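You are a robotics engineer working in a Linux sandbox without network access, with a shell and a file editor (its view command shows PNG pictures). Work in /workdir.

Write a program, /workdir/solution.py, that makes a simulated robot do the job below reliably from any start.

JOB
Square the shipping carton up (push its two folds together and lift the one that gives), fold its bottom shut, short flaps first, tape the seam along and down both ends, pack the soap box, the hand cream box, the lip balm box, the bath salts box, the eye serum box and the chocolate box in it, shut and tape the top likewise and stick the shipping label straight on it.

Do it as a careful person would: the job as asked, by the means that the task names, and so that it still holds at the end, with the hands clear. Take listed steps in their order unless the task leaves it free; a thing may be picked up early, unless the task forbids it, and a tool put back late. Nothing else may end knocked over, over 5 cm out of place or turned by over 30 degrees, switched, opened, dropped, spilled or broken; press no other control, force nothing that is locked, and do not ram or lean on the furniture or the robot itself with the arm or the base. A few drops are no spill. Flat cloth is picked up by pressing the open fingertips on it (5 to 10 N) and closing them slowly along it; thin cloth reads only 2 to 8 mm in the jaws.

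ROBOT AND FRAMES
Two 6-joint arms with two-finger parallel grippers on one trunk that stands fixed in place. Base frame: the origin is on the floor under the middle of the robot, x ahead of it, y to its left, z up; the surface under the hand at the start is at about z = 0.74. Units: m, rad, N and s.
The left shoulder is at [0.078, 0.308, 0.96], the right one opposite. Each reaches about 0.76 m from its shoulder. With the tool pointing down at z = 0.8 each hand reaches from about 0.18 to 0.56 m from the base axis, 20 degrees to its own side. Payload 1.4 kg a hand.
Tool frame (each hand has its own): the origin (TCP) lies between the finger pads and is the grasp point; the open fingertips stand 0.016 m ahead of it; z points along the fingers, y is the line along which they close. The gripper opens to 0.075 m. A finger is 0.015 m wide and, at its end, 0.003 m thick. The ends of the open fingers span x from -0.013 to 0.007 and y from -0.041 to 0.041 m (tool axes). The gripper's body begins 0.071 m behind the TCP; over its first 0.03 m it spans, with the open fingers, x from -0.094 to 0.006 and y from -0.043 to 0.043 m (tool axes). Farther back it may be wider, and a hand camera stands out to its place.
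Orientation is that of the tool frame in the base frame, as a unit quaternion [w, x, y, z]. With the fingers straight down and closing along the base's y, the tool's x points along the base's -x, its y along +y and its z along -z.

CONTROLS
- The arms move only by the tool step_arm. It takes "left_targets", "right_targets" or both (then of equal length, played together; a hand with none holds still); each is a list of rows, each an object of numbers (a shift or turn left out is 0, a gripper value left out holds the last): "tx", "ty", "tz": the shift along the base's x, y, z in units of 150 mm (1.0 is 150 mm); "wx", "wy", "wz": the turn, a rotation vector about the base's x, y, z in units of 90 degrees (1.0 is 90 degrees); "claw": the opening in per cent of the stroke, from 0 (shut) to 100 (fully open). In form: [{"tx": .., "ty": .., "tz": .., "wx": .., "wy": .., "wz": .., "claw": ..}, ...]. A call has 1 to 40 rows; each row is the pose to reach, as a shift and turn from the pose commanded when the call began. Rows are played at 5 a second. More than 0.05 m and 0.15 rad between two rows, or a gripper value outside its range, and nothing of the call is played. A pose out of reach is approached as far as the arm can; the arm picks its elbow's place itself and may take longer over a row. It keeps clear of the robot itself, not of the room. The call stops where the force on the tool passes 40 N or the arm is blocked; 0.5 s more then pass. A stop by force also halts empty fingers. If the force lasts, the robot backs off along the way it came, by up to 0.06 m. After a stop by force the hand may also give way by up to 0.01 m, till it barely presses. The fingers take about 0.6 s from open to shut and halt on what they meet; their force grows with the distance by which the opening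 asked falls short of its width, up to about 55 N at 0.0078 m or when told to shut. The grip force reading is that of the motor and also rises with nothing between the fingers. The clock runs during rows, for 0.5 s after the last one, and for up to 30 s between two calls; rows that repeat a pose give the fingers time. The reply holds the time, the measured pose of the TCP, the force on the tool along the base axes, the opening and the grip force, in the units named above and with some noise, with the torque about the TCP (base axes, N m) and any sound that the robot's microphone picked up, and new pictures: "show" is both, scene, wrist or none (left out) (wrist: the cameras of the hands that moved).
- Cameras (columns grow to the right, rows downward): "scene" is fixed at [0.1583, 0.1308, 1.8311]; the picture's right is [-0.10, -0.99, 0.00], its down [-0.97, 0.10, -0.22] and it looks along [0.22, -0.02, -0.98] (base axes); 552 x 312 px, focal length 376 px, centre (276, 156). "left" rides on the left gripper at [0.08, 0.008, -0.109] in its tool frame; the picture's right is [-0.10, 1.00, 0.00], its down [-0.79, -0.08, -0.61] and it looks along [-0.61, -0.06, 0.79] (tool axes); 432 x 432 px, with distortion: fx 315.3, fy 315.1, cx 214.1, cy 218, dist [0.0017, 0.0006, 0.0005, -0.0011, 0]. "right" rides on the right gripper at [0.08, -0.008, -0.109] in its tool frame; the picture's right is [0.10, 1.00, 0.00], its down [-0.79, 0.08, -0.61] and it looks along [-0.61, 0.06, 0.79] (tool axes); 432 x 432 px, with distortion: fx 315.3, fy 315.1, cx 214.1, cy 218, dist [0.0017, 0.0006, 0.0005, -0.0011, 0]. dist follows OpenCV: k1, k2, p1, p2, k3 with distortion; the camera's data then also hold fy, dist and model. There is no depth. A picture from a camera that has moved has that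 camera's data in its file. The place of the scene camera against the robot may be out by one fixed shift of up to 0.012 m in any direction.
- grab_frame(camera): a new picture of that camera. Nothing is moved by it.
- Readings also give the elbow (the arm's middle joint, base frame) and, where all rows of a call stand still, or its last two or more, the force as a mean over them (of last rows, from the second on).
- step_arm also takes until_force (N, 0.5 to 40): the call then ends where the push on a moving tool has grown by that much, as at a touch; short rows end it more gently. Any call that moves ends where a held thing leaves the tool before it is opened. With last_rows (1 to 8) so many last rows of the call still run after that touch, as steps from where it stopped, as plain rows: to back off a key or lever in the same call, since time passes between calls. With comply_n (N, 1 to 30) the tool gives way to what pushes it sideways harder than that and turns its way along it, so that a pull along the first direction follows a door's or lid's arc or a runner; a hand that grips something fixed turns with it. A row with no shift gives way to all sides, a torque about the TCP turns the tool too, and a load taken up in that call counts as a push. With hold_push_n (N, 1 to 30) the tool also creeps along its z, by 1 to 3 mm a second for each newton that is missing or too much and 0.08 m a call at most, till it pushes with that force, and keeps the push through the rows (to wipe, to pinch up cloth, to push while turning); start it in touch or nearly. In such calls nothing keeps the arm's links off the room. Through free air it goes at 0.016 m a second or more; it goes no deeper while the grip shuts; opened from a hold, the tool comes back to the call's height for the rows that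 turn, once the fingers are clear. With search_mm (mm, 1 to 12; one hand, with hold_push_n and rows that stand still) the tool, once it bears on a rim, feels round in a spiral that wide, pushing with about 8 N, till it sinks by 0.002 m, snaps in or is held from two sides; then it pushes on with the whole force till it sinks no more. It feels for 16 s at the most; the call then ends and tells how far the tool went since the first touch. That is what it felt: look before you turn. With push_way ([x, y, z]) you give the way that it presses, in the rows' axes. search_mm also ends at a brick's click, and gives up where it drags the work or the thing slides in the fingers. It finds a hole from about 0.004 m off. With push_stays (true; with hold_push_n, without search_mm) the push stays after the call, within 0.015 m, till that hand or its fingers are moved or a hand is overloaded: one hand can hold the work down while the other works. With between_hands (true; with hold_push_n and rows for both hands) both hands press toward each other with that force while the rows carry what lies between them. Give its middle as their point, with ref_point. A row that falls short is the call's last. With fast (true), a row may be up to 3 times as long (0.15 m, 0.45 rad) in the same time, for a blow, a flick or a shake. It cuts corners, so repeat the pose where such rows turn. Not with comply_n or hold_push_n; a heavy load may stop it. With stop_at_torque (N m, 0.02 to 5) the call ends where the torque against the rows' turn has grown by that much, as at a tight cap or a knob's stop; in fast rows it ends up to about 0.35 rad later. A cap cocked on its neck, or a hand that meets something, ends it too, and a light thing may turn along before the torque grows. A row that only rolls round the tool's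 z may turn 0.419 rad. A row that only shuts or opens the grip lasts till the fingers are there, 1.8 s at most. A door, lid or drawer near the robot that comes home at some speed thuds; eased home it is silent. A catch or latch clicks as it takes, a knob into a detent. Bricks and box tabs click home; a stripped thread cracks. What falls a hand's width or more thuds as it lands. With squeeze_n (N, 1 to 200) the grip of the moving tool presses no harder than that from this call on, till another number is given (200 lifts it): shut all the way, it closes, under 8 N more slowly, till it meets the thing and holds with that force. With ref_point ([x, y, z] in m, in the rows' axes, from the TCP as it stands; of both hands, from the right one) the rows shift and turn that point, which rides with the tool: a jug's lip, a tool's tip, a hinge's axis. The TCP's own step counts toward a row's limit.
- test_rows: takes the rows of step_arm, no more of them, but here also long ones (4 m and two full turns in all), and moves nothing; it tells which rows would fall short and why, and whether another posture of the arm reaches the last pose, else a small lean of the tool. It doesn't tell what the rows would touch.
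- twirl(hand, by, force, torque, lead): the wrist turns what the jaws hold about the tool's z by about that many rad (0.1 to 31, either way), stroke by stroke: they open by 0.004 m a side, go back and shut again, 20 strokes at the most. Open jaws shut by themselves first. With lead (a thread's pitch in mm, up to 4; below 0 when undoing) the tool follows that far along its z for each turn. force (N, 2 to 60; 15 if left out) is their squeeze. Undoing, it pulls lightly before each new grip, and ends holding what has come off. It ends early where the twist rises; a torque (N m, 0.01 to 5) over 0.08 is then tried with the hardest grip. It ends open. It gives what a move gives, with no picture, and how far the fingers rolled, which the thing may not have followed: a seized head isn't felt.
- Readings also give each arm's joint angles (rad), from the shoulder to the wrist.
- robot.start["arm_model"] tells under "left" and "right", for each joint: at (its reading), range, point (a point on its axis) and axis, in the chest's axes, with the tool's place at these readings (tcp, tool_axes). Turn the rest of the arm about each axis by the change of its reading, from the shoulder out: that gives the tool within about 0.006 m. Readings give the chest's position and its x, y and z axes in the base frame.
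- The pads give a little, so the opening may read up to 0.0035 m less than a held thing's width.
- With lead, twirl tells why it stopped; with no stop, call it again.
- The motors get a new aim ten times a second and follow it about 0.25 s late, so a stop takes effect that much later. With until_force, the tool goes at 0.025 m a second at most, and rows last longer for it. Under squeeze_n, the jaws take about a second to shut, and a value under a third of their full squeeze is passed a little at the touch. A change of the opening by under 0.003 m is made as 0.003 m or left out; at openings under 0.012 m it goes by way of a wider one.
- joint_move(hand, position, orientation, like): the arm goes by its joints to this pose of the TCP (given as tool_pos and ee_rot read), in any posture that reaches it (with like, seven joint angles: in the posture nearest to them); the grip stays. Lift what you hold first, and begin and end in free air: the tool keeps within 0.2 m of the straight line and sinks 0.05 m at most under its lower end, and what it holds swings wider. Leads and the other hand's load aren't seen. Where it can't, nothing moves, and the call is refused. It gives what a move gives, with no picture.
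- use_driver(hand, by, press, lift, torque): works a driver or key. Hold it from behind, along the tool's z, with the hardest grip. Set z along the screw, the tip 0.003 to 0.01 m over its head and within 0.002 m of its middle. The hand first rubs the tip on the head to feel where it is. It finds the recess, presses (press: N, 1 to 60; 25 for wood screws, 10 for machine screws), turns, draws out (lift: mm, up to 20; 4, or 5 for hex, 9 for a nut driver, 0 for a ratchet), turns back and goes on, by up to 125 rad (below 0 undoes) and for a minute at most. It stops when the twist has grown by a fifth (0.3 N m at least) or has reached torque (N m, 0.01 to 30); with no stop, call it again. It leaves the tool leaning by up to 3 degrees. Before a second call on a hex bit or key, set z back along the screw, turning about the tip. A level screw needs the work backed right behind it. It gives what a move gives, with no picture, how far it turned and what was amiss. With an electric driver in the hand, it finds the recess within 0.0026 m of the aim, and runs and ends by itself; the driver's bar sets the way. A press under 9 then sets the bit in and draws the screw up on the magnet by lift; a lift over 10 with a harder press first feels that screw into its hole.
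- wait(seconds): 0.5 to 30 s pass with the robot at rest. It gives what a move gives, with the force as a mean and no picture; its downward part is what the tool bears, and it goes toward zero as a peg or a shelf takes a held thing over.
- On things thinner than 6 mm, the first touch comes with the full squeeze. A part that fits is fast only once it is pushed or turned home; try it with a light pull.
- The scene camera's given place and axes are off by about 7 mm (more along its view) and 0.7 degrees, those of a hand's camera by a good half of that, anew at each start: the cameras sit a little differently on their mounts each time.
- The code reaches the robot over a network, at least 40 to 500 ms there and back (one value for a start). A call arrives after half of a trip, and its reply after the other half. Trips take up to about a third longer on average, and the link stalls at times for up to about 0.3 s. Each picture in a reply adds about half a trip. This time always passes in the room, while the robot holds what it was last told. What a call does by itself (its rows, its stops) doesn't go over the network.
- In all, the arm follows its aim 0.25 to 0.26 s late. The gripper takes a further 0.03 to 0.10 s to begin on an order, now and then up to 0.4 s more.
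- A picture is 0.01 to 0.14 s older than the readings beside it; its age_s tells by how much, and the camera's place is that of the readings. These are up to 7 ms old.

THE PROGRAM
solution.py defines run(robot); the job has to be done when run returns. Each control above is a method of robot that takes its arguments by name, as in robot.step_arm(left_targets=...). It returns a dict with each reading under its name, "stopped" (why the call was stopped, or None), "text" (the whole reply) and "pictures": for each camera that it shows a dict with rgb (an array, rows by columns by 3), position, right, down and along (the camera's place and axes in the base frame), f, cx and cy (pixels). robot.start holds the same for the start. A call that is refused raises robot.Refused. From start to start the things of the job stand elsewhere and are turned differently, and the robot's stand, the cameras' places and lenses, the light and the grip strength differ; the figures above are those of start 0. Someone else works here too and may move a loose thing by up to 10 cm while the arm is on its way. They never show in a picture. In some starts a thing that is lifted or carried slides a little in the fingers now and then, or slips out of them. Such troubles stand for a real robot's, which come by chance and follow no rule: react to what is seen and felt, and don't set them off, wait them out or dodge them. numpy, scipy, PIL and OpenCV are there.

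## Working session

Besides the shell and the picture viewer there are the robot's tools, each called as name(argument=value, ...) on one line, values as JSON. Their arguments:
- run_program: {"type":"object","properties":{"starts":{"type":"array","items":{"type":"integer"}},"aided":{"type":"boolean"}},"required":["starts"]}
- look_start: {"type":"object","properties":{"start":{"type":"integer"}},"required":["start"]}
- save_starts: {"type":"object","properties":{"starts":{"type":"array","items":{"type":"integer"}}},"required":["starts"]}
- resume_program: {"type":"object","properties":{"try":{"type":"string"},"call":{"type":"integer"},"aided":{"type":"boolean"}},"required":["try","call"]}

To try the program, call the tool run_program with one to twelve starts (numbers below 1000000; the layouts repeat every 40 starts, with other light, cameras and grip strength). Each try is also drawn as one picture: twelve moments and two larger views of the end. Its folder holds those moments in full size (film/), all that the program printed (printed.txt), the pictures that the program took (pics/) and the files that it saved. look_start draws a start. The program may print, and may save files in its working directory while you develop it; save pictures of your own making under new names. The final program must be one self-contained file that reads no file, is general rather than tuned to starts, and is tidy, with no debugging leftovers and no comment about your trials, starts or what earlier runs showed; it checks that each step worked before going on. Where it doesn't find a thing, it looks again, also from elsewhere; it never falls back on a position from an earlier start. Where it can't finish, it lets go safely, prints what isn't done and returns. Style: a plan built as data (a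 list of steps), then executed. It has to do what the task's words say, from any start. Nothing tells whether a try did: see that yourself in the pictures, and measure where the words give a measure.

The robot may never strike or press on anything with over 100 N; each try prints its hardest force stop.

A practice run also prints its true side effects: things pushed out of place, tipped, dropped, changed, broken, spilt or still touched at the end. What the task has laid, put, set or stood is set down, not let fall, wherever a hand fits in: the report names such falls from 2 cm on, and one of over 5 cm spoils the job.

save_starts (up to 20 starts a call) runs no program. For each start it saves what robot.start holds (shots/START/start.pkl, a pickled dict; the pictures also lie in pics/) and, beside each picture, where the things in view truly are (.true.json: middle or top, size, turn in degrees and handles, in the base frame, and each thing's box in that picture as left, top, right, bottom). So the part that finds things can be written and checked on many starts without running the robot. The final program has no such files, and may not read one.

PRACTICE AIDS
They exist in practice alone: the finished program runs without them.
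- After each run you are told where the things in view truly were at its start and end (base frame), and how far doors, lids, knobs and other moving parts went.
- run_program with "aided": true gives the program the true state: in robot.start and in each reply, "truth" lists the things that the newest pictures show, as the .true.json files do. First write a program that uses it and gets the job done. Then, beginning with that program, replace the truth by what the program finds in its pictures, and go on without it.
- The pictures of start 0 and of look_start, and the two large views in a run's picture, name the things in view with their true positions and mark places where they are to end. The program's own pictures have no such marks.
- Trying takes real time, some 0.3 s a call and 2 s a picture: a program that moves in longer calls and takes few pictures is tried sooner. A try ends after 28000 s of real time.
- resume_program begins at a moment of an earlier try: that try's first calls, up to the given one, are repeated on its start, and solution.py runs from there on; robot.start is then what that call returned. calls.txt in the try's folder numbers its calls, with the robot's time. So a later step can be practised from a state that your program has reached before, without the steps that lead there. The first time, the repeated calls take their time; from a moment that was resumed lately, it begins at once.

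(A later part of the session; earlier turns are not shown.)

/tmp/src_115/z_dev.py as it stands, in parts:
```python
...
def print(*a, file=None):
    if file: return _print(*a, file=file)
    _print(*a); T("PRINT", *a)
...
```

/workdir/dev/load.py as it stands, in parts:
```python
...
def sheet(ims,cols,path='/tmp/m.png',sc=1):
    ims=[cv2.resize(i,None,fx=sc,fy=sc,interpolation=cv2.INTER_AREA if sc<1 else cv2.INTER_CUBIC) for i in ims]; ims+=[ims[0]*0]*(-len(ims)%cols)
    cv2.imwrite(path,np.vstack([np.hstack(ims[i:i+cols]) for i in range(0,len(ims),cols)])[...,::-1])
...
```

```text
truly, at the start (base frame, m): shipping carton middle [0.541, 0.204, 0.742], turned -101.0 degrees; soap box middle [0.346, 0.327, 0.754], turned -55.0 degrees; shipping carton inside top [0.5, 0.212, 0.818], turned -101.0 degrees; hand cream box middle [0.321, 0.437, 0.755], turned -80.0 degrees; lip balm box middle [0.468, 0.363, 0.752], turned -90.0 degrees; bath salts box middle [0.449, 0.44, 0.756], turned -99.0 degrees; eye serum box middle [0.6, 0.372, 0.756], turned -81.0 degrees; chocolate box middle [0.633, 0.464, 0.751], turned -77.0 degrees; shipping label middle [0.412, -0.369, 0.815], turned -93.0 degrees; shipping carton right bottom flap middle [0.426, 0.037, 0.744], turned to -0.0 degrees (shut 90.0, open 0.0); shipping carton back bottom flap middle [0.429, 0.072, 0.751], turned to 0.0 degrees (shut 90.0, open 0.0); shipping carton back wall middle [0.514, 0.057, 0.751], turned to 178.0 degrees (shut 90.0, open 0.0); shipping carton left bottom flap middle [0.467, 0.254, 0.748], turned to 0.0 degrees (shut 90.0, open 0.0); shipping carton front bottom flap middle [0.456, 0.22, 0.742], turned to 0.0 degrees (shut 90.0, open 0.0); blue tape gun middle [0.471, -0.21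, 0.769], turned 5.0 degrees; shipping carton left wall middle [0.548, 0.238, 0.748], turned to 2.0 degrees (shut 90.0, open 0.0)
truly, at the end (base frame, m): shipping carton middle [0.503, 0.115, 0.79], turned -71.0 degrees; shipping label middle [0.437, 0.093, 0.84], turned 19.0 degrees; shipping carton left top flap middle [0.407, 0.16, 0.834], turned to 89.9 degrees (shut 90.0, open 0.0); shipping carton back top flap middle [0.394, 0.078, 0.838], turned to 90.1 degrees (shut 90.0, open 0.0); shipping carton left wall middle [0.394, 0.196, 0.79], turned to 90.0 degrees (shut 90.0, open 0.0); shipping carton back wall middle [0.358, 0.066, 0.79], turned to 90.0 degrees (shut 90.0, open 0.0); shipping carton front top flap middle [0.467, 0.103, 0.838], turned to 90.2 degrees (shut 90.0, open 0.0); shipping carton right top flap middle [0.455, 0.021, 0.834], turned to 89.9 degrees (shut 90.0, open 0.0); label feeder middle [0.438, -0.37, 0.777], turned -93.0 degrees; blue tape gun middle [0.47, -0.212, 0.769], turned 5.0 degrees
truly, parts that move: shipping carton right bottom flap turns from 90 (shut) to 0 (open) degrees: -0 at the start, -0 to 139 on the way, 89.7 at the end; shipping carton back bottom flap turns from 90 (shut) to 0 (open) degrees: 0 at the start, -19.6 to 90.3 on the way, 90 at the end; shipping carton back wall turns from 90 (shut) to 0 (open) degrees: 178 at the start, 45 to 178 on the way, 90 at the end; shipping carton left bottom flap turns from 90 (shut) to 0 (open) degrees: 0 at the start, 0 to 139.3 on the way, 89.7 at the end; shipping carton front bottom flap turns from 90 (shut) to 0 (open) degrees: 0 at the start, 0 to 90.3 on the way, 90 at the end; shipping carton left wall turns from 90 (shut) to 0 (open) degrees: 2 at the start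, 2 to 135 on the way, 90 at the end; shipping carton left top flap turns from 90 (shut) to 0 (open) degrees: 0 at the start, -110.1 to 135.2 on the way, 89.9 at the end; shipping carton front top flap turns from 90 (shut) to 0 (open) degrees: 0 at the start, 0 to 90.4 on the way, 90.2 at the end
pack the hand cream box: the hand cream box is not between the fingers
Done.

start 220: the program ran to its end; ended at 2112 s after 808 calls; force stops 1, the hardest at 40 N; side effects: none; picture: runs/115_start220/film.png
truly, at the start (base frame, m): shipping carton middle [0.318, 0.065, 0.742], turned -72.0 degrees; soap box middle [0.282, 0.264, 0.754], turned -70.0 degrees; shipping carton inside top [0.278, 0.052, 0.818], turned -72.0 degrees; hand cream box middle [0.277, 0.354, 0.755], turned -76.0 degrees; lip balm box middle [0.384, 0.268, 0.752], turned -95.0 degrees; bath salts box middle [0.4, 0.352, 0.756], turned -86.0 degrees; eye serum box middle [0.517, 0.264, 0.756], turned -73.0 degrees; chocolate box middle [0.504, 0.382, 0.751], turned -114.0 degrees; shipping label middle [0.312, -0.482, 0.815], turned -91.0 degrees; shipping carton front bottom flap middle [0.236, 0.038, 0.742], turned to 0.0 degrees (shut 90.0, open 0.0); shipping carton left bottom flap middle [0.229, 0.073, 0.748], turned to 0.0 degrees (shut 90.0, open 0.0); shipping carton back bottom flap middle [0.282, -0.104, 0.751], turned to 0.0 degrees (shut 90.0, open 0.0); shipping carton left wall middle [0.308, 0.098, 0.748], turned to 2.0 degrees (shut 90.0, open 0.0); shipping carton back wall middle [0.364, -0.078, 0.751], turned to 178.0 degrees (shut 90.0, open 0.0); shipping carton front top flap middle [0.401, 0.091, 0.742], turned to 0.0 degrees (shut 90.0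, open 0.0); shipping carton left top flap middle [0.386, 0.123, 0.748], turned to 0.0 degrees (shut 90.0, open 0.0)
truly, at the end (base frame, m): shipping carton middle [0.483, 0.068, 0.79], turned -67.0 degrees; shipping label middle [0.413, 0.04, 0.84], turned 22.0 degrees; shipping carton left top flap middle [0.383, 0.106, 0.834], turned to 89.8 degrees (shut 90.0, open 0.0); shipping carton left wall middle [0.369, 0.141, 0.79], turned to 89.9 degrees (shut 90.0, open 0.0); shipping carton back top flap middle [0.376, 0.023, 0.838], turned to 90.1 degrees (shut 90.0, open 0.0); shipping carton back wall middle [0.341, 0.009, 0.79], turned to 90.1 degrees (shut 90.0, open 0.0); blue tape gun middle [0.41, -0.288, 0.769], turned 6.0 degrees; shipping carton front top flap middle [0.447, 0.053, 0.838], turned to 90.1 degrees (shut 90.0, open 0.0); shipping carton right top flap middle [0.44, -0.03, 0.834], turned to 89.8 degrees (shut 90.0, open 0.0); label feeder middle [0.338, -0.482, 0.777], turned -91.0 degrees; shipping carton right wall middle [0.454, -0.065, 0.79], turned to 89.9 degrees (shut 90.0, open 0.0)
truly, parts that move: shipping carton front bottom flap turns from 90 (shut) to 0 (open) degrees: 0 at the start, 0 to 90.3 on the way, 90 at the end; shipping carton left bottom flap turns from 90 (shut) to 0 (open) degrees: 0 at the start, 0 to 140 on the way, 89.7 at the end; shipping carton back bottom flap turns from 90 (shut) to 0 (open) degrees: 0 at the start, -20 to 90.3 on the way, 90 at the end; shipping carton left wall turns from 90 (shut) to 0 (open) degrees: 2 at the start, 2 to 135 on the way, 89.9 at the end; shipping carton back wall turns from 90 (shut) to 0 (open) degrees: 178 at the start, 45 to 178 on the way, 90.1 at the end;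 shipping carton front top flap turns from 90 (shut) to 0 (open) degrees: 0 at the start, -0.6 to 90.3 on the way, 90.1 at the end; shipping carton left top flap turns from 90 (shut) to 0 (open) degrees: 0 at the start, -106.2 to 135.2 on the way, 89.8 at the end; shipping carton back top flap turns from 90 (shut) to 0 (open) degrees: 0 at the start, -2.7 to 90.4 on the way, 90.1 at the end
turn the carton round: the move was stopped: stopped in row 20 (left hand): the force on the tool passed its limit at 40 N (the readings are from after the stop); the commanded pose is now the measured one
turn the carton round: the move was stopped: stopped in row 1 (right hand): the held thing left the tool; the commanded pose is now the measured one
turn the carton round: the tape gun is not to be seen
turn the carton round: the tape gun is not to be seen
lay the gun down and inspect the top tape: that did not work
put the tape gun back: the move was stopped: stopped in row 1 (right hand): the held thing left the tool; the commanded pose is now the measured one
Done.

start 221: the program ran to its end; ended at 1393 s after 554 calls; force stops 0; side effects: none; picture: runs/115_start221/film.png
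truly, at the start (base frame, m): soap box middle [0.39, 0.26, 0.754], turned -86.0 degrees; shipping carton inside top [0.443, 0.06, 0.818], turned -90.0 degrees; hand cream box middle [0.39, 0.355, 0.755], turned -95.0 degrees; lip balm box middle [0.512, 0.26, 0.752], turned -93.0 degrees; bath salts box middle [0.512, 0.355, 0.756], turned -84.0 degrees; eye serum box middle [0.634, 0.26, 0.756], turned -88.0 degrees; chocolate box middle [0.634, 0.355, 0.751], turned -94.0 degrees; shipping carton back bottom flap middle [0.399, -0.09, 0.751], turned to 0.0 degrees (shut 90.0, open 0.0); shipping carton right bottom flap middle [0.403, -0.125, 0.744], turned to -0.0 degrees (shut 90.0, open 0.0); shipping carton front bottom flap middle [0.399, 0.06, 0.742], turned to 0.0 degrees (shut 90.0, open 0.0); shipping carton left bottom flap middle [0.403, 0.095, 0.748], turned to 0.0 degrees (shut 90.0, open 0.0); shipping carton back wall middle [0.485, -0.09, 0.751], turned to 178.0 degrees (shut 90.0, open 0.0); flat cocoa foundation bottle middle [0.53, 0.61, 0.787], turned -99.0 degrees; shipping carton left wall middle [0.485, 0.095, 0.748], turned to 2.0 degrees (shut 90.0, open 0.0); shipping carton back top flap middle [0.571, -0.09, 0.751], turned to 0.0 degrees (shut 90.0, open 0.0); shipping carton front top flap middle [0.571, 0.06, 0.742], turned to 0.0 degrees (shut 90.0, open 0.0)
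truly, at the end (base frame, m): shipping carton middle [0.489, 0.067, 0.79], turned -70.0 degrees; shipping label middle [0.417, 0.042, 0.84], turned 19.0 degrees; shipping carton left top flap middle [0.392, 0.111, 0.834], turned to 89.9 degrees (shut 90.0, open 0.0); shipping carton left wall middle [0.379, 0.147, 0.79], turned to 89.9 degrees (shut 90.0, open 0.0); shipping carton back top flap middle [0.38, 0.028, 0.838], turned to 90.1 degrees (shut 90.0, open 0.0); shipping carton back wall middle [0.344, 0.016, 0.79], turned to 90.1 degrees (shut 90.0, open 0.0); shipping carton front top flap middle [0.453, 0.054, 0.838], turned to 90.2 degrees (shut 90.0, open 0.0); shipping carton right top flap middle [0.441, -0.028, 0.834], turned to 89.9 degrees (shut 90.0, open 0.0); shipping carton right wall middle [0.454, -0.064, 0.79], turned to 89.9 degrees (shut 90.0, open 0.0)
truly, parts that move: shipping carton back bottom flap turns from 90 (shut) to 0 (open) degrees: 0 at the start, -20.1 to 90.3 on the way, 90 at the end; shipping carton right bottom flap turns from 90 (shut) to 0 (open) degrees: -0 at the start, -0 to 138.7 on the way, 89.7 at the end; shipping carton front bottom flap turns from 90 (shut) to 0 (open) degrees: 0 at the start, -1.3 to 90.3 on the way, 90 at the end; shipping carton left bottom flap turns from 90 (shut) to 0 (open) degrees: 0 at the start, 0 to 139.6 on the way, 89.7 at the end; shipping carton back wall turns from 90 (shut) to 0 (open) degrees: 178 at the start, 45 to 178 on the way, 90.1 at the end; shipping carton left wall turns from 90 (shut) to 0 (open) degrees: 2 at the start, 2 to 135 on the way, 89.9 at the end; shipping carton back top flap turns from 90 (shut) to 0 (open) degrees: 0 at the start, -1.4 to 90.3 on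 the way, 90.1 at the end; shipping carton front top flap turns from 90 (shut) to 0 (open) degrees: 0 at the start, -0.2 to 90.3 on the way, 90.2 at the end
Done.
```

```bash
cd /workdir && for d in runs/115_start*; do echo "== $d"; cat $d/printed.txt | cut -c1-200; done
```

```text
== runs/115_start208
tape the top from one end: the move was stopped: stopped in row 5 (right hand): the held thing left the tool; the commanded pose is now the measured one
lay the gun down and inspect the top tape: that did not work
Done.
== runs/115_start209
square the carton up: that did not work
Done.
== runs/115_start211
Done.
== runs/115_start212
pack the bath salts box: the bath salts box is not between the fingers
Done.
== runs/115_start213
set the carton right: the move was stopped: stopped in row 5 (right hand): the held thing left the tool; the commanded pose is now the measured one
turn the carton round: the move was stopped: stopped in row 16 (left hand): the force on the tool passed its limit at 40 N (the readings are from after the stop); the commanded pose is now the measure
Done.
== runs/115_start214
Done.
== runs/115_start215
Done.
== runs/115_start216
fold the short top flaps: a short flap did not go far enough down
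Done.
== runs/115_start217
fold the short top flaps: a short flap did not go far enough down
turn the carton round: the move was stopped: stopped in row 19 (left hand): the force on the tool passed its limit at 40 N (the readings are from after the stop); the commanded pose is now the measure
Done.
== runs/115_start218
pack the hand cream box: the hand cream box is not between the fingers
Done.
== runs/115_start220
turn the carton round: the move was stopped: stopped in row 20 (left hand): the force on the tool passed its limit at 40 N (the readings are from after the stop); the commanded pose is now the measure
turn the carton round: the move was stopped: stopped in row 1 (right hand): the held thing left the tool; the commanded pose is now the measured one
turn the carton round: the tape gun is not to be seen
turn the carton round: the tape gun is not to be seen
lay the gun down and inspect the top tape: that did not work
put the tape gun back: the move was stopped: stopped in row 1 (right hand): the held thing left the tool; the commanded pose is now the measured one
Done.
== runs/115_start221
Done.
```

```bash
cd /workdir && ls runs/115_start208 runs/115_start208/film; ls runs/115_start208/pics | wc -l; ls runs/115_start208/pics | tail -12; python3 -c "
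from PIL import Image
import glob
for f in sorted(glob.glob('runs/115_start208/film/*.png')): print(f, Image.open(f).size)
print(Image.open('runs/115_start208/film.png').size)"
```

```text
runs/115_start208:
calls.txt
film
film.png
pics
printed.txt
solution.py

runs/115_start208/film:
00_0s.png
01_49s.png
02_106s.png
03_164s.png
04_277s.png
05_397s.png
06_620s.png
07_855s.png
08_1062s.png
09_1254s.png
10_1543s.png
11_1744s.png
276
667_left.json
667_left.png
668_right.json
668_right.png
670_right.json
670_right.png
679_left.json
679_left.png
697_left.json
697_left.png
698_right.json
698_right.png
runs/115_start208/film/00_0s.png (640, 400)
runs/115_start208/film/01_49s.png (640, 400)
runs/115_start208/film/02_106s.png (640, 400)
runs/115_start208/film/03_164s.png (640, 400)
runs/115_start208/film/04_277s.png (640, 400)
runs/115_start208/film/05_397s.png (640, 400)
runs/115_start208/film/06_620s.png (640, 400)
runs/115_start208/film/07_855s.png (640, 400)
runs/115_start208/film/08_1062s.png (640, 400)
runs/115_start208/film/09_1254s.png (640, 400)
runs/115_start208/film/10_1543s.png (640, 400)
runs/115_start208/film/11_1744s.png (640, 400)
(1280, 1000)
```

View /workdir/runs/115_start220/film.png

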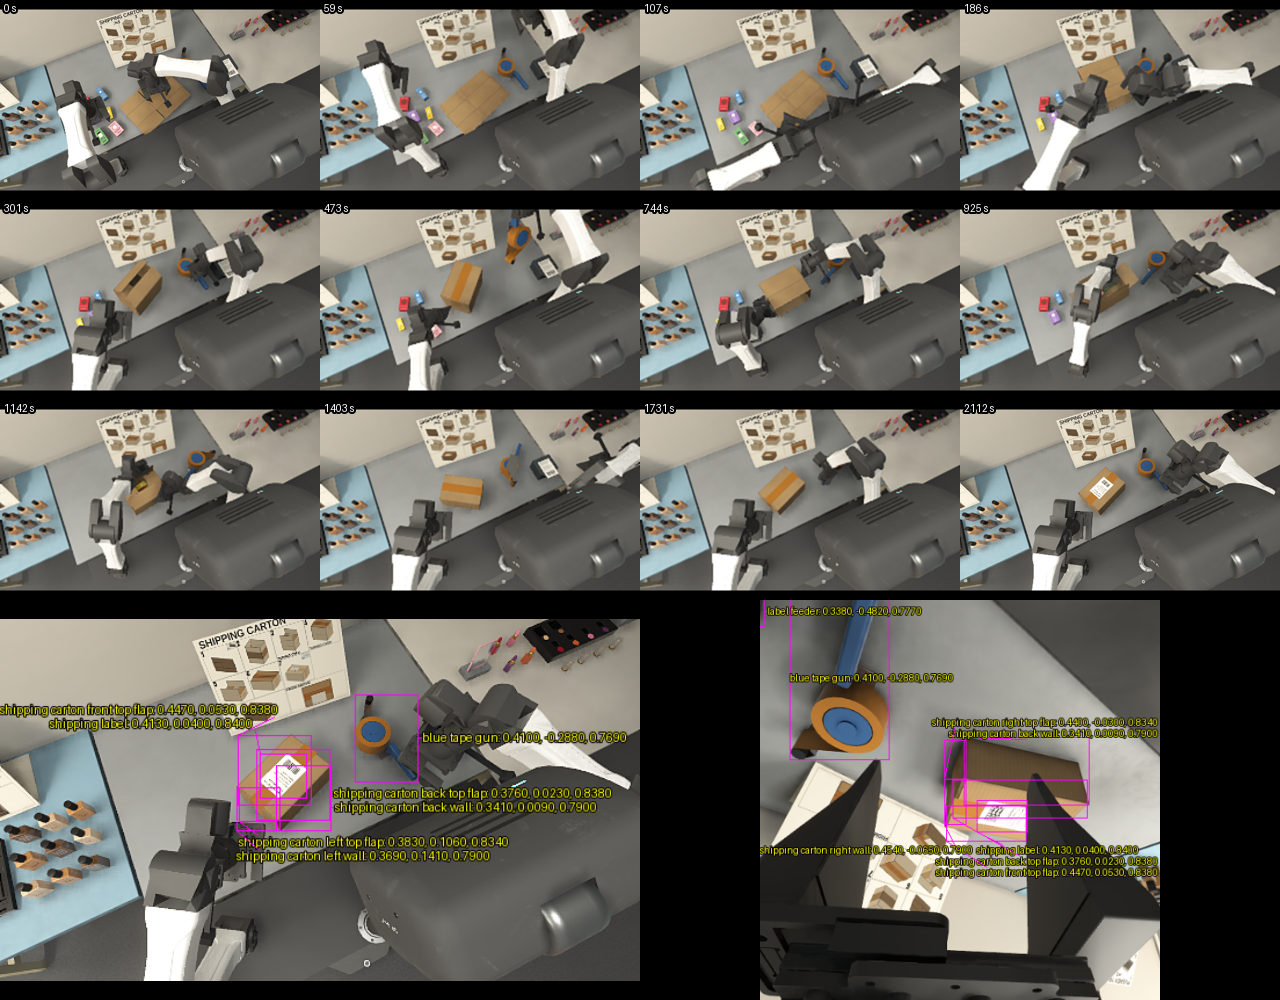

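```bash
cd /workdir && grep -n "^def is_taped" -B32 -A22 solution.py | cut -d- -f2- | cut -c1-170
```

```text
    for force, further in ((10.5, 0.008), (12, -0.016), (12, 0.008), (13, None)):
        if heard("rip", roller(-0.093, 0.028, -104, hold=1), roller(-0.09, 0.012, -104), roller(-0.088, 0.012, -104, 1, force),
                 roller(-0.045, 0.012, -102, 2, force)) or further is None:
            break
        rig.move(roller(-0.045, 0.012, -102), roller(-0.05, 0.028, -104))
        aside += further
    if rig.point("right", rig.aims["right"].ref)[2] < top:
        rig.move(roller(wall - 0.03, -0.02, -90), step=0.03)
        raise Trouble("the roller did not get over the edge")
    expect_flaps(job, (90,) * 4)
    rig.move(fingers(0.06, 0.002), fingers(0.12, 0.01, step=0.03), fingers(0.29, 0.06, step=0.03))
    ends = [roller(0.085, 0.012, -102, 2, force, step=0.015), roller(0.1, 0.015, -95), roller(0.137, 0.014, -80, step=0.015)]
    for stages in (ends, [roller(0.139, -0.008, -75)], [roller(0.139, -0.018, -70)], [roller(0.139, -0.028, -65)]):
        if heard("snap", *stages):
            break
    rig.move(roller(0.148, 0.06, -85), roller(-0.1, 0.08, -90), step=0.03)
    rig.swing(right=gun_ready(job))
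    look_at_carton(job)
    if min(job.carton.flaps[2:]) < 80:
        raise Trouble("the tape does not hold the flaps shut")
    job.bare.remove("right")


def tape_shows(job, views, points):
    """For each point on the seam's line, how much deeper the colour is there than on the card beside it."""
    def colour(view, across):
        return np.mean([view.sample(view.masked(view.saturation), job.carton.place.carry(points + V(x, 0, 0)))
                        for x in (-across, across)], 0)

    return np.fmax.reduce([colour(view, 0.011) / colour(view, 0.05) for view in views])


1638:def is_taped(job):
    """Look at both ends, and note those that lack tape down the wall or on their half of the seam."""
    views, job.bare = {hand: [] for hand in HANDS}, set(HANDS)
    for x, y, z in ((-0.04, 0.29, 0.2), (0.04, 0.27, 0.26), (-0.08, 0.3, 0.14)):
        place = job.carton.place
        gazes = {hand: (place(x, SIDE[hand] * y, job.hinge + z), place(0, SIDE[hand] * 0.06, job.hinge - 0.02), -60) for hand in HANDS}
        for hand, view in zip(HANDS, look(job.rig, **gazes)):
            views[hand].append(view)
        every = views["left"] + views["right"]
        if not sees_carton(job, every):
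            continue
        for end in HANDS:
            wall = np.array([(0, SIDE[end] * (HALF_LENGTH + CARD_THICKNESS), job.hinge - z) for z in (0.014, 0.024, 0.034)])
            seam = np.array([(0, SIDE[end] * y, job.hinge + CARD_THICKNESS) for y in np.arange(0, 0.1, 0.015)])
            if np.r_[tape_shows(job, views[end], wall), tape_shows(job, every, seam)].min() > 1.25:
                job.bare.discard(end)
        if not job.bare:
            return True
    return False


def squeeze_and_slide(job, first, last, half):
    """Slide the carton from first to last between the left fingertip and the gun's butt, each half from its middle."""
```

```bash
cd /workdir && sed -n 1,3p runs/115_start220/calls.txt | cut -c1-200; grep -n -i "40 N\|stopped" runs/115_start2{13,17,20}/calls.txt | cut -c1-220 | head -20; ls runs/115_start211/pics | sed 's/\..*//' | uniq | tail -45 | tr '\n' ' '
```

```text
1 3.3 s step_arm
2 3.5 s grab_frame
3 3.8 s grab_frame
326_left 327_right 330_left 333_left 349_left 350_right 353_left 356_left 372_left 373_right 376_left 379_left 396_left 397_right 400_left 407_left 408_right 428_left 429_right 432_right 441_left 456_left 458_left 460_left 466_left 468_left 470_left 475_left 477_left 479_left 485_left 487_left 489_left 502_left 505_left 512_left 513_right 515_right 526_right 528_left 529_right 531_right 542_left 559_left 560_right 
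```

```bash
cd /workdir && cat > dev/sheet.py <<'EOF'
import sys, glob, json, re
import numpy as np
from PIL import Image, ImageDraw
def pairs(d):
    out=[]
    for f in sorted(glob.glob(d+'/pics/*_left.json'), key=lambda s:int(s.split('/')[-1].split('_')[0])):
        n=int(f.split('/')[-1].split('_')[0]); g=glob.glob(d+'/pics/%03d_right.json'%(n+1))
        if not g: continue
        a,b=json.load(open(f)),json.load(open(g[0]))
        k='along' if 'along' in a else [k for k in a if 'along' in k or 'look' in k][0]
        pa,pb=np.array(a['position']),np.array(b['position'])
        if abs(np.linalg.norm(pa-pb)-0.58)<0.04 and abs(pa[2]-1.04)<0.025 and abs(pb[2]-1.04)<0.025 and a[k][1]<-0.4 and b[k][1]>0.4:
            out.append((n,f[:-5]+'.png',g[0][:-5]+'.png'))
    return out
runs=sys.argv[2:]
W=215
S=Image.new('RGB',(W*5+100,W*len(runs)))
for r,d in enumerate(runs):
    p=pairs(d); print(d,[x[0] for x in p])
    last=int(sorted(glob.glob(d+'/pics/*.png'),key=lambda s:int(s.split('/')[-1].split('_')[0]))[-1].split('/')[-1].split('_')[0])
    bottom=[x for x in p if x[0]<0.55*last][-1]; top=p[-1]
    for c,f in enumerate([bottom[1],bottom[2],top[1],top[2]]):
        S.paste(Image.open(f).convert('RGB').crop((86,86,346,346)).resize((W,W)),(c*W,r*W))
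    e=sorted(glob.glob(d+'/film/11_*.png'))[0]
    S.paste(Image.open(e).convert('RGB').crop((170,60,485,275)),(4*W,r*W))
    ImageDraw.Draw(S).text((3,r*W+3),d[-3:],fill='red')
S.save(sys.argv[1])
EOF
python3 dev/sheet.py /tmp/a.png runs/115_start2{08,09,11,12,13,14}; python3 dev/sheet.py /tmp/b.png runs/115_start2{15,16,17,18,20,21}
```

```text
runs/115_start208 [601, 650]
runs/115_start215 [592]Traceback (most recent call last):
  File "/workdir/dev/sheet.py", line 21, in <module>
    bottom=[x for x in p if x[0]<0.55*last][-1]; top=p[-1]
           ~~~~~~~~~~~~~~~~~~~~~~~~~~~~~~~~^^^^
IndexError: list index out of range
Traceback (most recent call last):
  File "/workdir/dev/sheet.py", line 21, in <module>
    bottom=[x for x in p if x[0]<0.55*last][-1]; top=p[-1]
           ~~~~~~~~~~~~~~~~~~~~~~~~~~~~~~~~^^^^
IndexError: list index out of range
```

View /tmp/a.png

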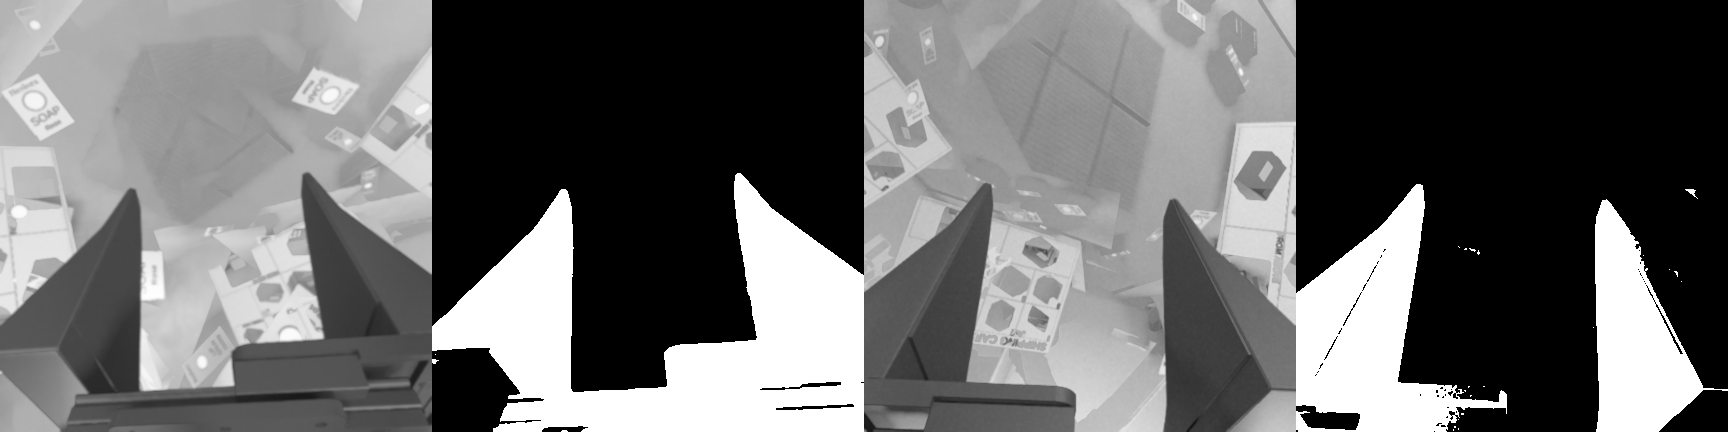

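View /tmp/b.png

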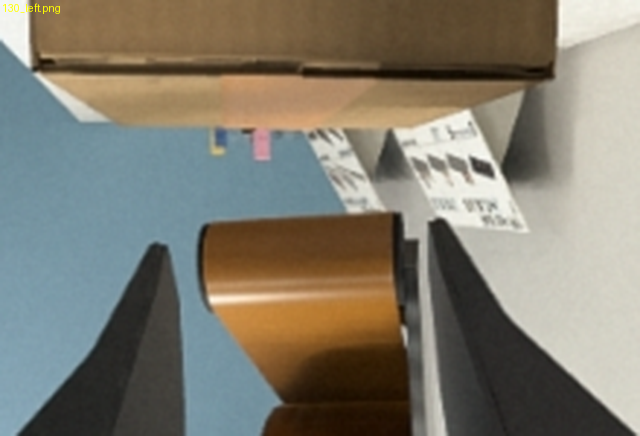

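```bash
cd /workdir && python3 - <<'EOF'
import glob, json, numpy as np
d='runs/115_start211'
for f in sorted(glob.glob(d+'/pics/*_left.json'), key=lambda s:int(s.split('/')[-1].split('_')[0])):
    n=int(f.split('/')[-1].split('_')[0]); g=glob.glob(d+'/pics/%03d_right.json'%(n+1))
    if not g or n<150: continue
    a,b=json.load(open(f)),json.load(open(g[0]))
    k='along' if 'along' in a else [k for k in a if 'along' in k or 'look' in k][0]
    print(n,np.round(a['position'],2),np.round(b['position'],2),np.round(a[k],1),np.round(b[k],1))
EOF
```

```text
225 [0.29 0.29 1.12] [ 0.46 -0.26  1.1 ] [ 0.2 -0.8 -0.5] [-0.2  0.9 -0.4]
228 [0.25 0.23 1.21] [ 0.26 -0.19  1.2 ] [ 0.2 -0.7 -0.7] [ 0.1  0.7 -0.7]
237 [0.25 0.24 1.13] [ 0.25 -0.18  1.12] [ 0.2 -0.7 -0.7] [ 0.1  0.7 -0.7]
245 [0.25 0.24 1.13] [ 0.25 -0.19  1.12] [ 0.2 -0.7 -0.7] [ 0.1  0.7 -0.7]
265 [0.25 0.25 1.13] [ 0.25 -0.18  1.12] [ 0.2 -0.7 -0.7] [ 0.1  0.6 -0.8]
303 [0.25 0.25 1.13] [ 0.25 -0.18  1.12] [ 0.2 -0.7 -0.7] [ 0.1  0.7 -0.8]
326 [0.25 0.25 1.13] [ 0.25 -0.18  1.12] [ 0.2 -0.7 -0.7] [ 0.1  0.7 -0.7]
349 [0.25 0.25 1.13] [ 0.25 -0.18  1.13] [ 0.2 -0.7 -0.7] [ 0.1  0.7 -0.7]
372 [0.25 0.25 1.13] [ 0.25 -0.18  1.12] [ 0.1 -0.7 -0.7] [ 0.1  0.6 -0.8]
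396 [0.25 0.25 1.13] [ 0.25 -0.18  1.12] [ 0.2 -0.7 -0.7] [ 0.1  0.7 -0.7]
407 [0.25 0.25 1.13] [ 0.25 -0.18  1.12] [ 0.2 -0.7 -0.7] [ 0.1  0.7 -0.8]
428 [0.25 0.25 1.13] [ 0.25 -0.18  1.12] [ 0.2 -0.7 -0.7] [ 0.1  0.6 -0.8]
512 [0.26 0.29 1.04] [ 0.48 -0.25  1.04] [ 0.2 -0.8 -0.5] [-0.2  0.9 -0.4]
528 [0.25 0.25 1.13] [ 0.25 -0.18  1.12] [ 0.2 -0.7 -0.7] [ 0.1  0.7 -0.8]
559 [0.25 0.25 1.13] [ 0.25 -0.18  1.12] [ 0.2 -0.7 -0.7] [ 0.1  0.6 -0.8]
```

```bash
cd /workdir && rm -f /tmp/a.png /tmp/b.png && sed -i 's/abs(pa\[2\]-1.04)<0.025 and abs(pb\[2\]-1.04)<0.025/abs(pa[2]-pb[2])<0.04/' dev/sheet.py && python3 dev/sheet.py /tmp/a.png runs/115_start2{08,09,11,12,13,14}; python3 dev/sheet.py /tmp/b.png runs/115_start2{15,16,17,18,20,21}
```

```text
runs/115_start208 [2, 237, 601, 607, 650]
runs/115_start209 [2, 248, 546]
runs/115_start211 [2, 225, 512]
runs/115_start212 [2, 211, 546]
runs/115_start213 [2, 238, 585]
runs/115_start214 [2, 218, 513]
runs/115_start215 [2, 281, 592]
runs/115_start216 [2, 263, 597]
runs/115_start217 [2, 260, 637]
runs/115_start218 [2, 219, 556]
runs/115_start220 [2, 303, 729, 735, 807]
runs/115_start221 [2, 265, 562]
```

View /tmp/a.png

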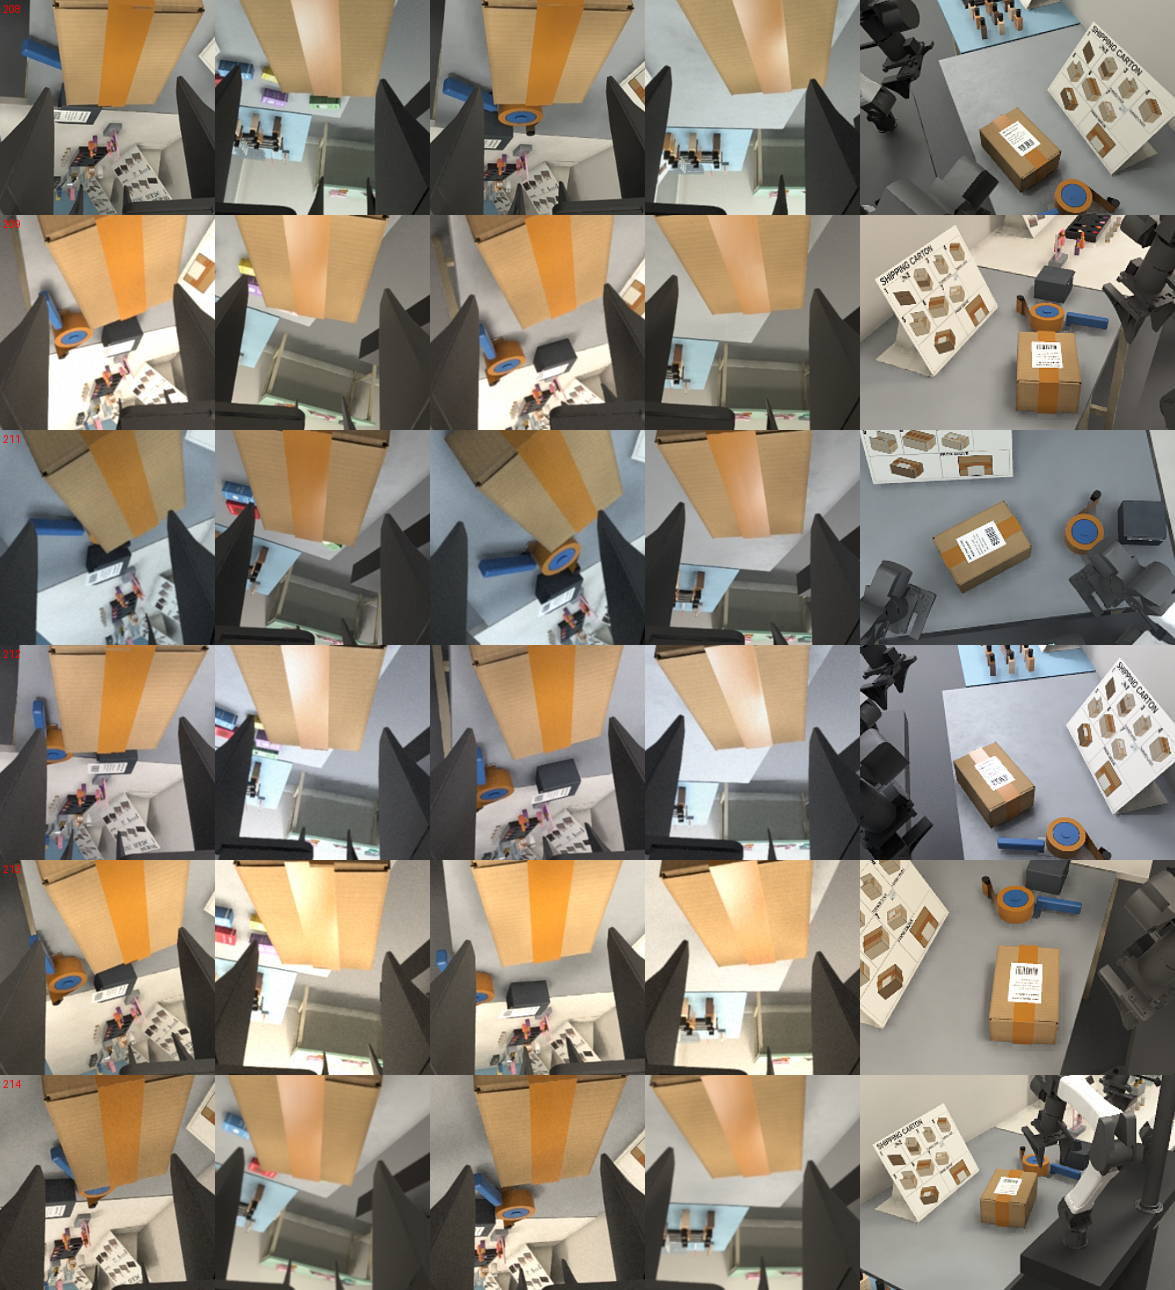

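View /tmp/b.png

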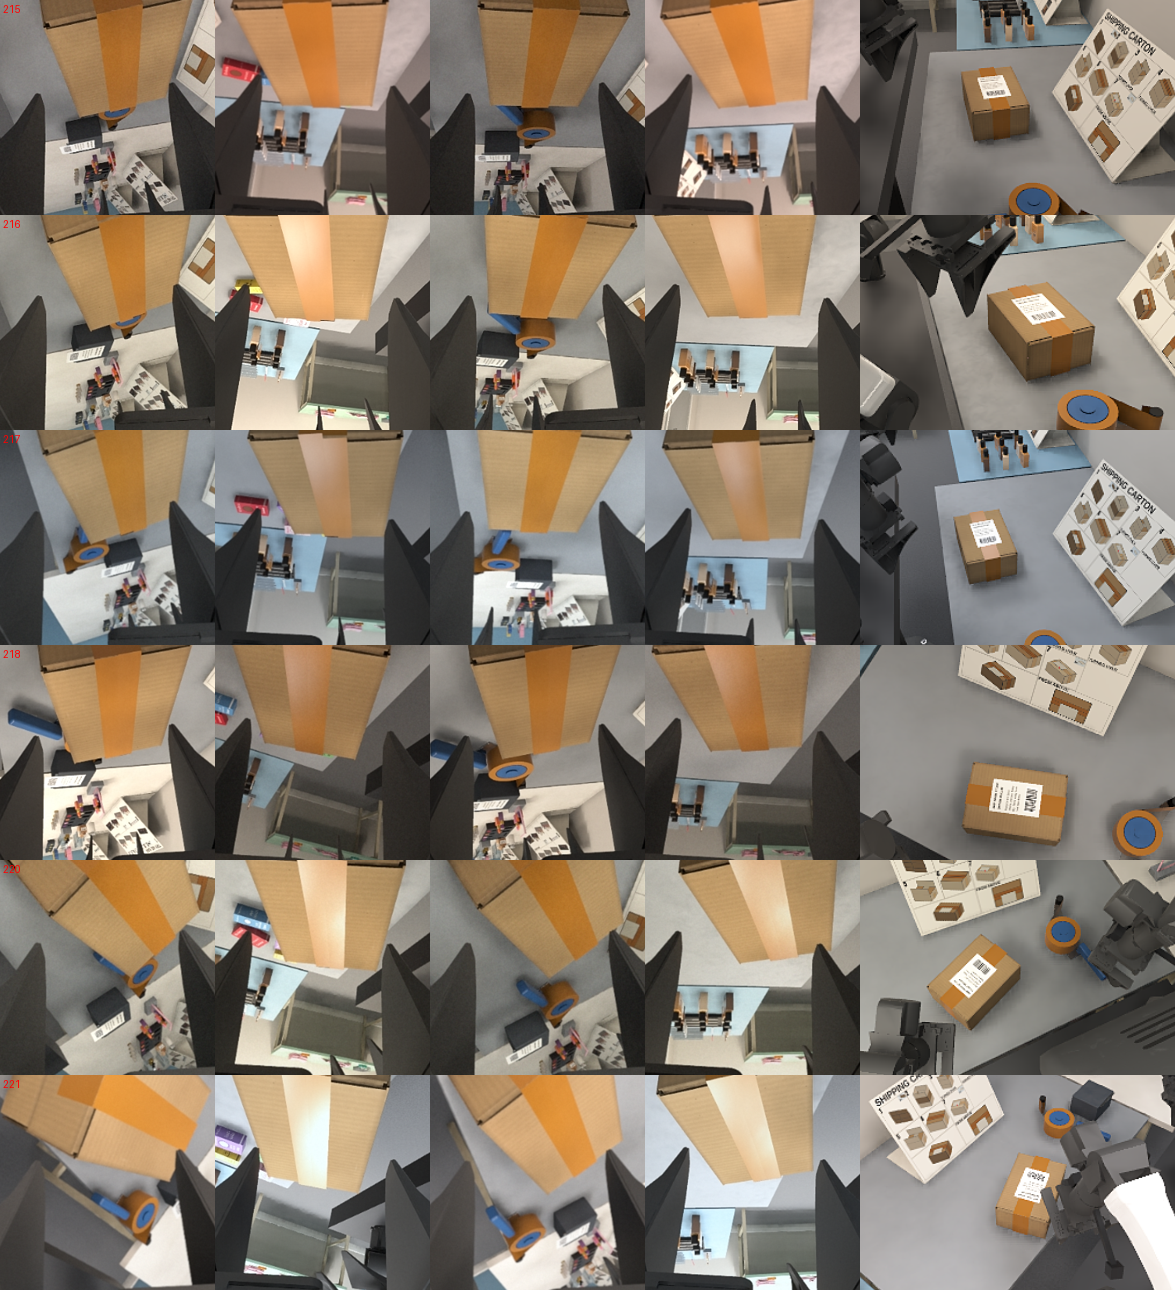

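```bash
cd /workdir && python3 - <<'EOF'
import re
s=open('dev/sheet.py').read()
s=s.replace("S=Image.new('RGB',(W*5+100,W*len(runs)))","H=112;W=300;S=Image.new('RGB',(W*4,H*len(runs)))")
s=s.replace(".crop((86,86,346,346)).resize((W,W)),(c*W,r*W))",".crop((0,0,432,160)).resize((W,H)),(c*W,r*H))")
s=re.sub(r"    e=sorted.*\n.*\n","",s).replace("r*W+3","r*H+3").replace("; print(d,[x[0] for x in p])","")
open('dev/sheet2.py','w').write(s)
EOF
python3 dev/sheet2.py /tmp/c.png runs/115_start2*
```

```text
(no output)
```

View /tmp/c.png

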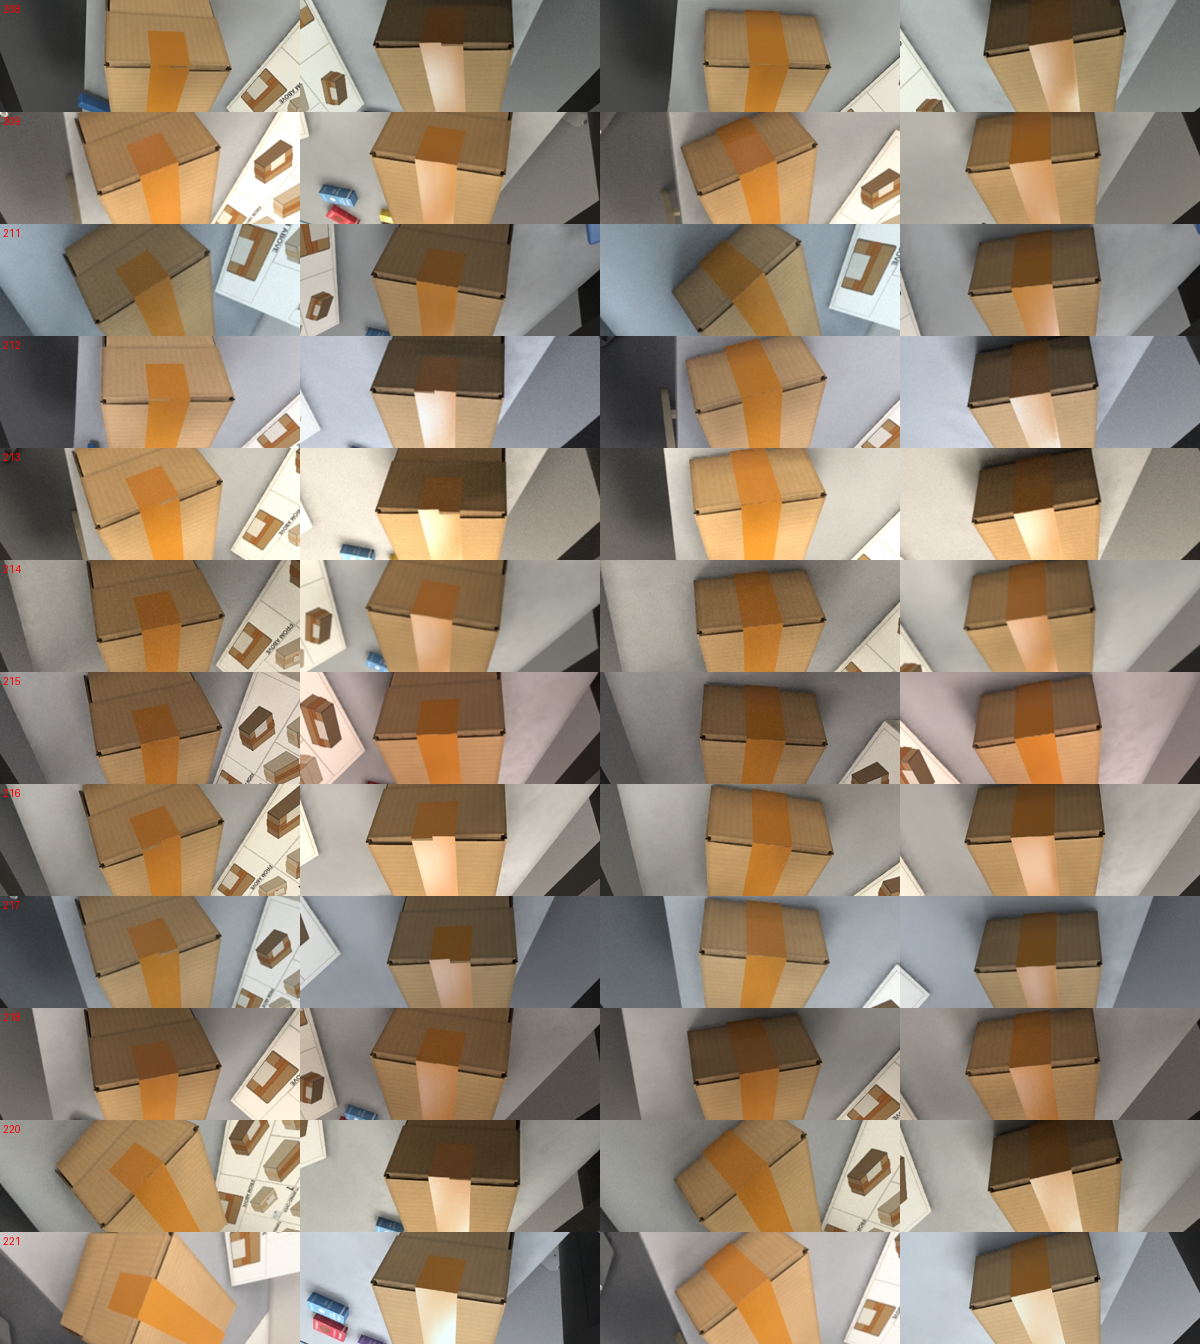

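```bash
cd /workdir && sed -n '/^def squeeze_and_slide/,/^# -------/p' src/g_tape.py | cut -c1-190 | head -150
```

```text
def squeeze_and_slide(job, first, last, half):
    """Slide the carton from first to last between the left fingertip and the gun's butt, each half from its middle."""
    squeeze, friction = (6, 2) if job.hinge == HINGE_BOTTOM_UP else (10, 3.5)

    def pose(share, out=0, force=0, drag=0, up=0, **extra):
        place, ahead, z = first.towards(last, share), first.towards(last, share + 0.1), job.hinge - 0.025 + up
        left, right = (drag * unit(ahead(0, side * half) - place(0, side * half)) - side * force * place.axes[:, 1]
                       for side in (1, -1))
        R = slant("left", place.yaw * (0.6 if place.yaw > 0 else 0.3), 18, 48, 45)
        axes = Ry(-10 - 0.2 * place.yaw) @ Rz(0.25 * place.yaw - 90) @ Ry(-20)
        butt = place(0, -half - out - 0.006 * abs(sind(place.yaw)), z)
        return {"left": aim(place(0, half + out + 0.003, z), R, left, claw=0),
                "right": job.held["right"].aim(butt, axes, BUTT, right), **extra}

    job.rig.swing(**pose(0, 0.055, up=0.07))
    job.rig.move(pose(0, 0.03, step=0.02), pose(0, step=0.008), *(pose(0, 0, force) for force in np.linspace(1, squeeze, 8)),
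                 pose(0, 0, squeeze, friction / 2),
                 *(pose(k / 6, 0, squeeze, friction, step=0.015) for k in range(1, 7)),
                 pose(1), pose(1, 0.025), pose(1, 0.035, up=0.07), step=0.035)
    job.rig.swing(right=gun_ready(job))


def present_bare_end(job):
    """Bring the carton to the spot with an end that lacks tape to the right; it is squeezed lengthwise and across by turns.

    The soft arms fall short, so each squeeze aims beyond the spot by what the last one missed.
    """
    beyond, onward = job.spot, job.spot._replace(yaw=48)
    for count in range(7):
        place, due = job.carton.place, "right" not in job.bare
        x, y, yaw, _ = np.subtract(place, job.spot)
        if not job.bare or not due and -0.018 - 0.002 * count < x < 0.035 and abs(y) < 0.03 and -8 - count < yaw < 11:
            return
        take_gun(job)
        lengthwise = -62 - 3 * min(count, 4) < place.yaw < (32 if due else 60)
        goal = (onward if due else beyond) if lengthwise else onward._replace(yaw=onward.yaw - 102)
        job.guesses = [job.carton._replace(place=goal), job.carton]
        if lengthwise:
            squeeze_and_slide(job, place, goal, HALF_LENGTH + CARD_THICKNESS)
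        else:
            squeeze_and_slide(job, place._replace(yaw=wrap(place.yaw - 90, 180)), onward, HALF_WIDTH + CARD_THICKNESS)
        look_at_carton(job)
        if not lengthwise and place.yaw > 0 > job.carton.place.yaw:
            job.bare = {other for end, other in zip(HANDS, HANDS[::-1]) if end in job.bare}
        if lengthwise and not due:
            most = V(0.025, 0.025, 10, 0)
            beyond = Place(*(job.spot + np.clip(np.subtract(beyond, job.carton.place), -most, most)))
    raise Trouble("the carton does not come to the spot")
```

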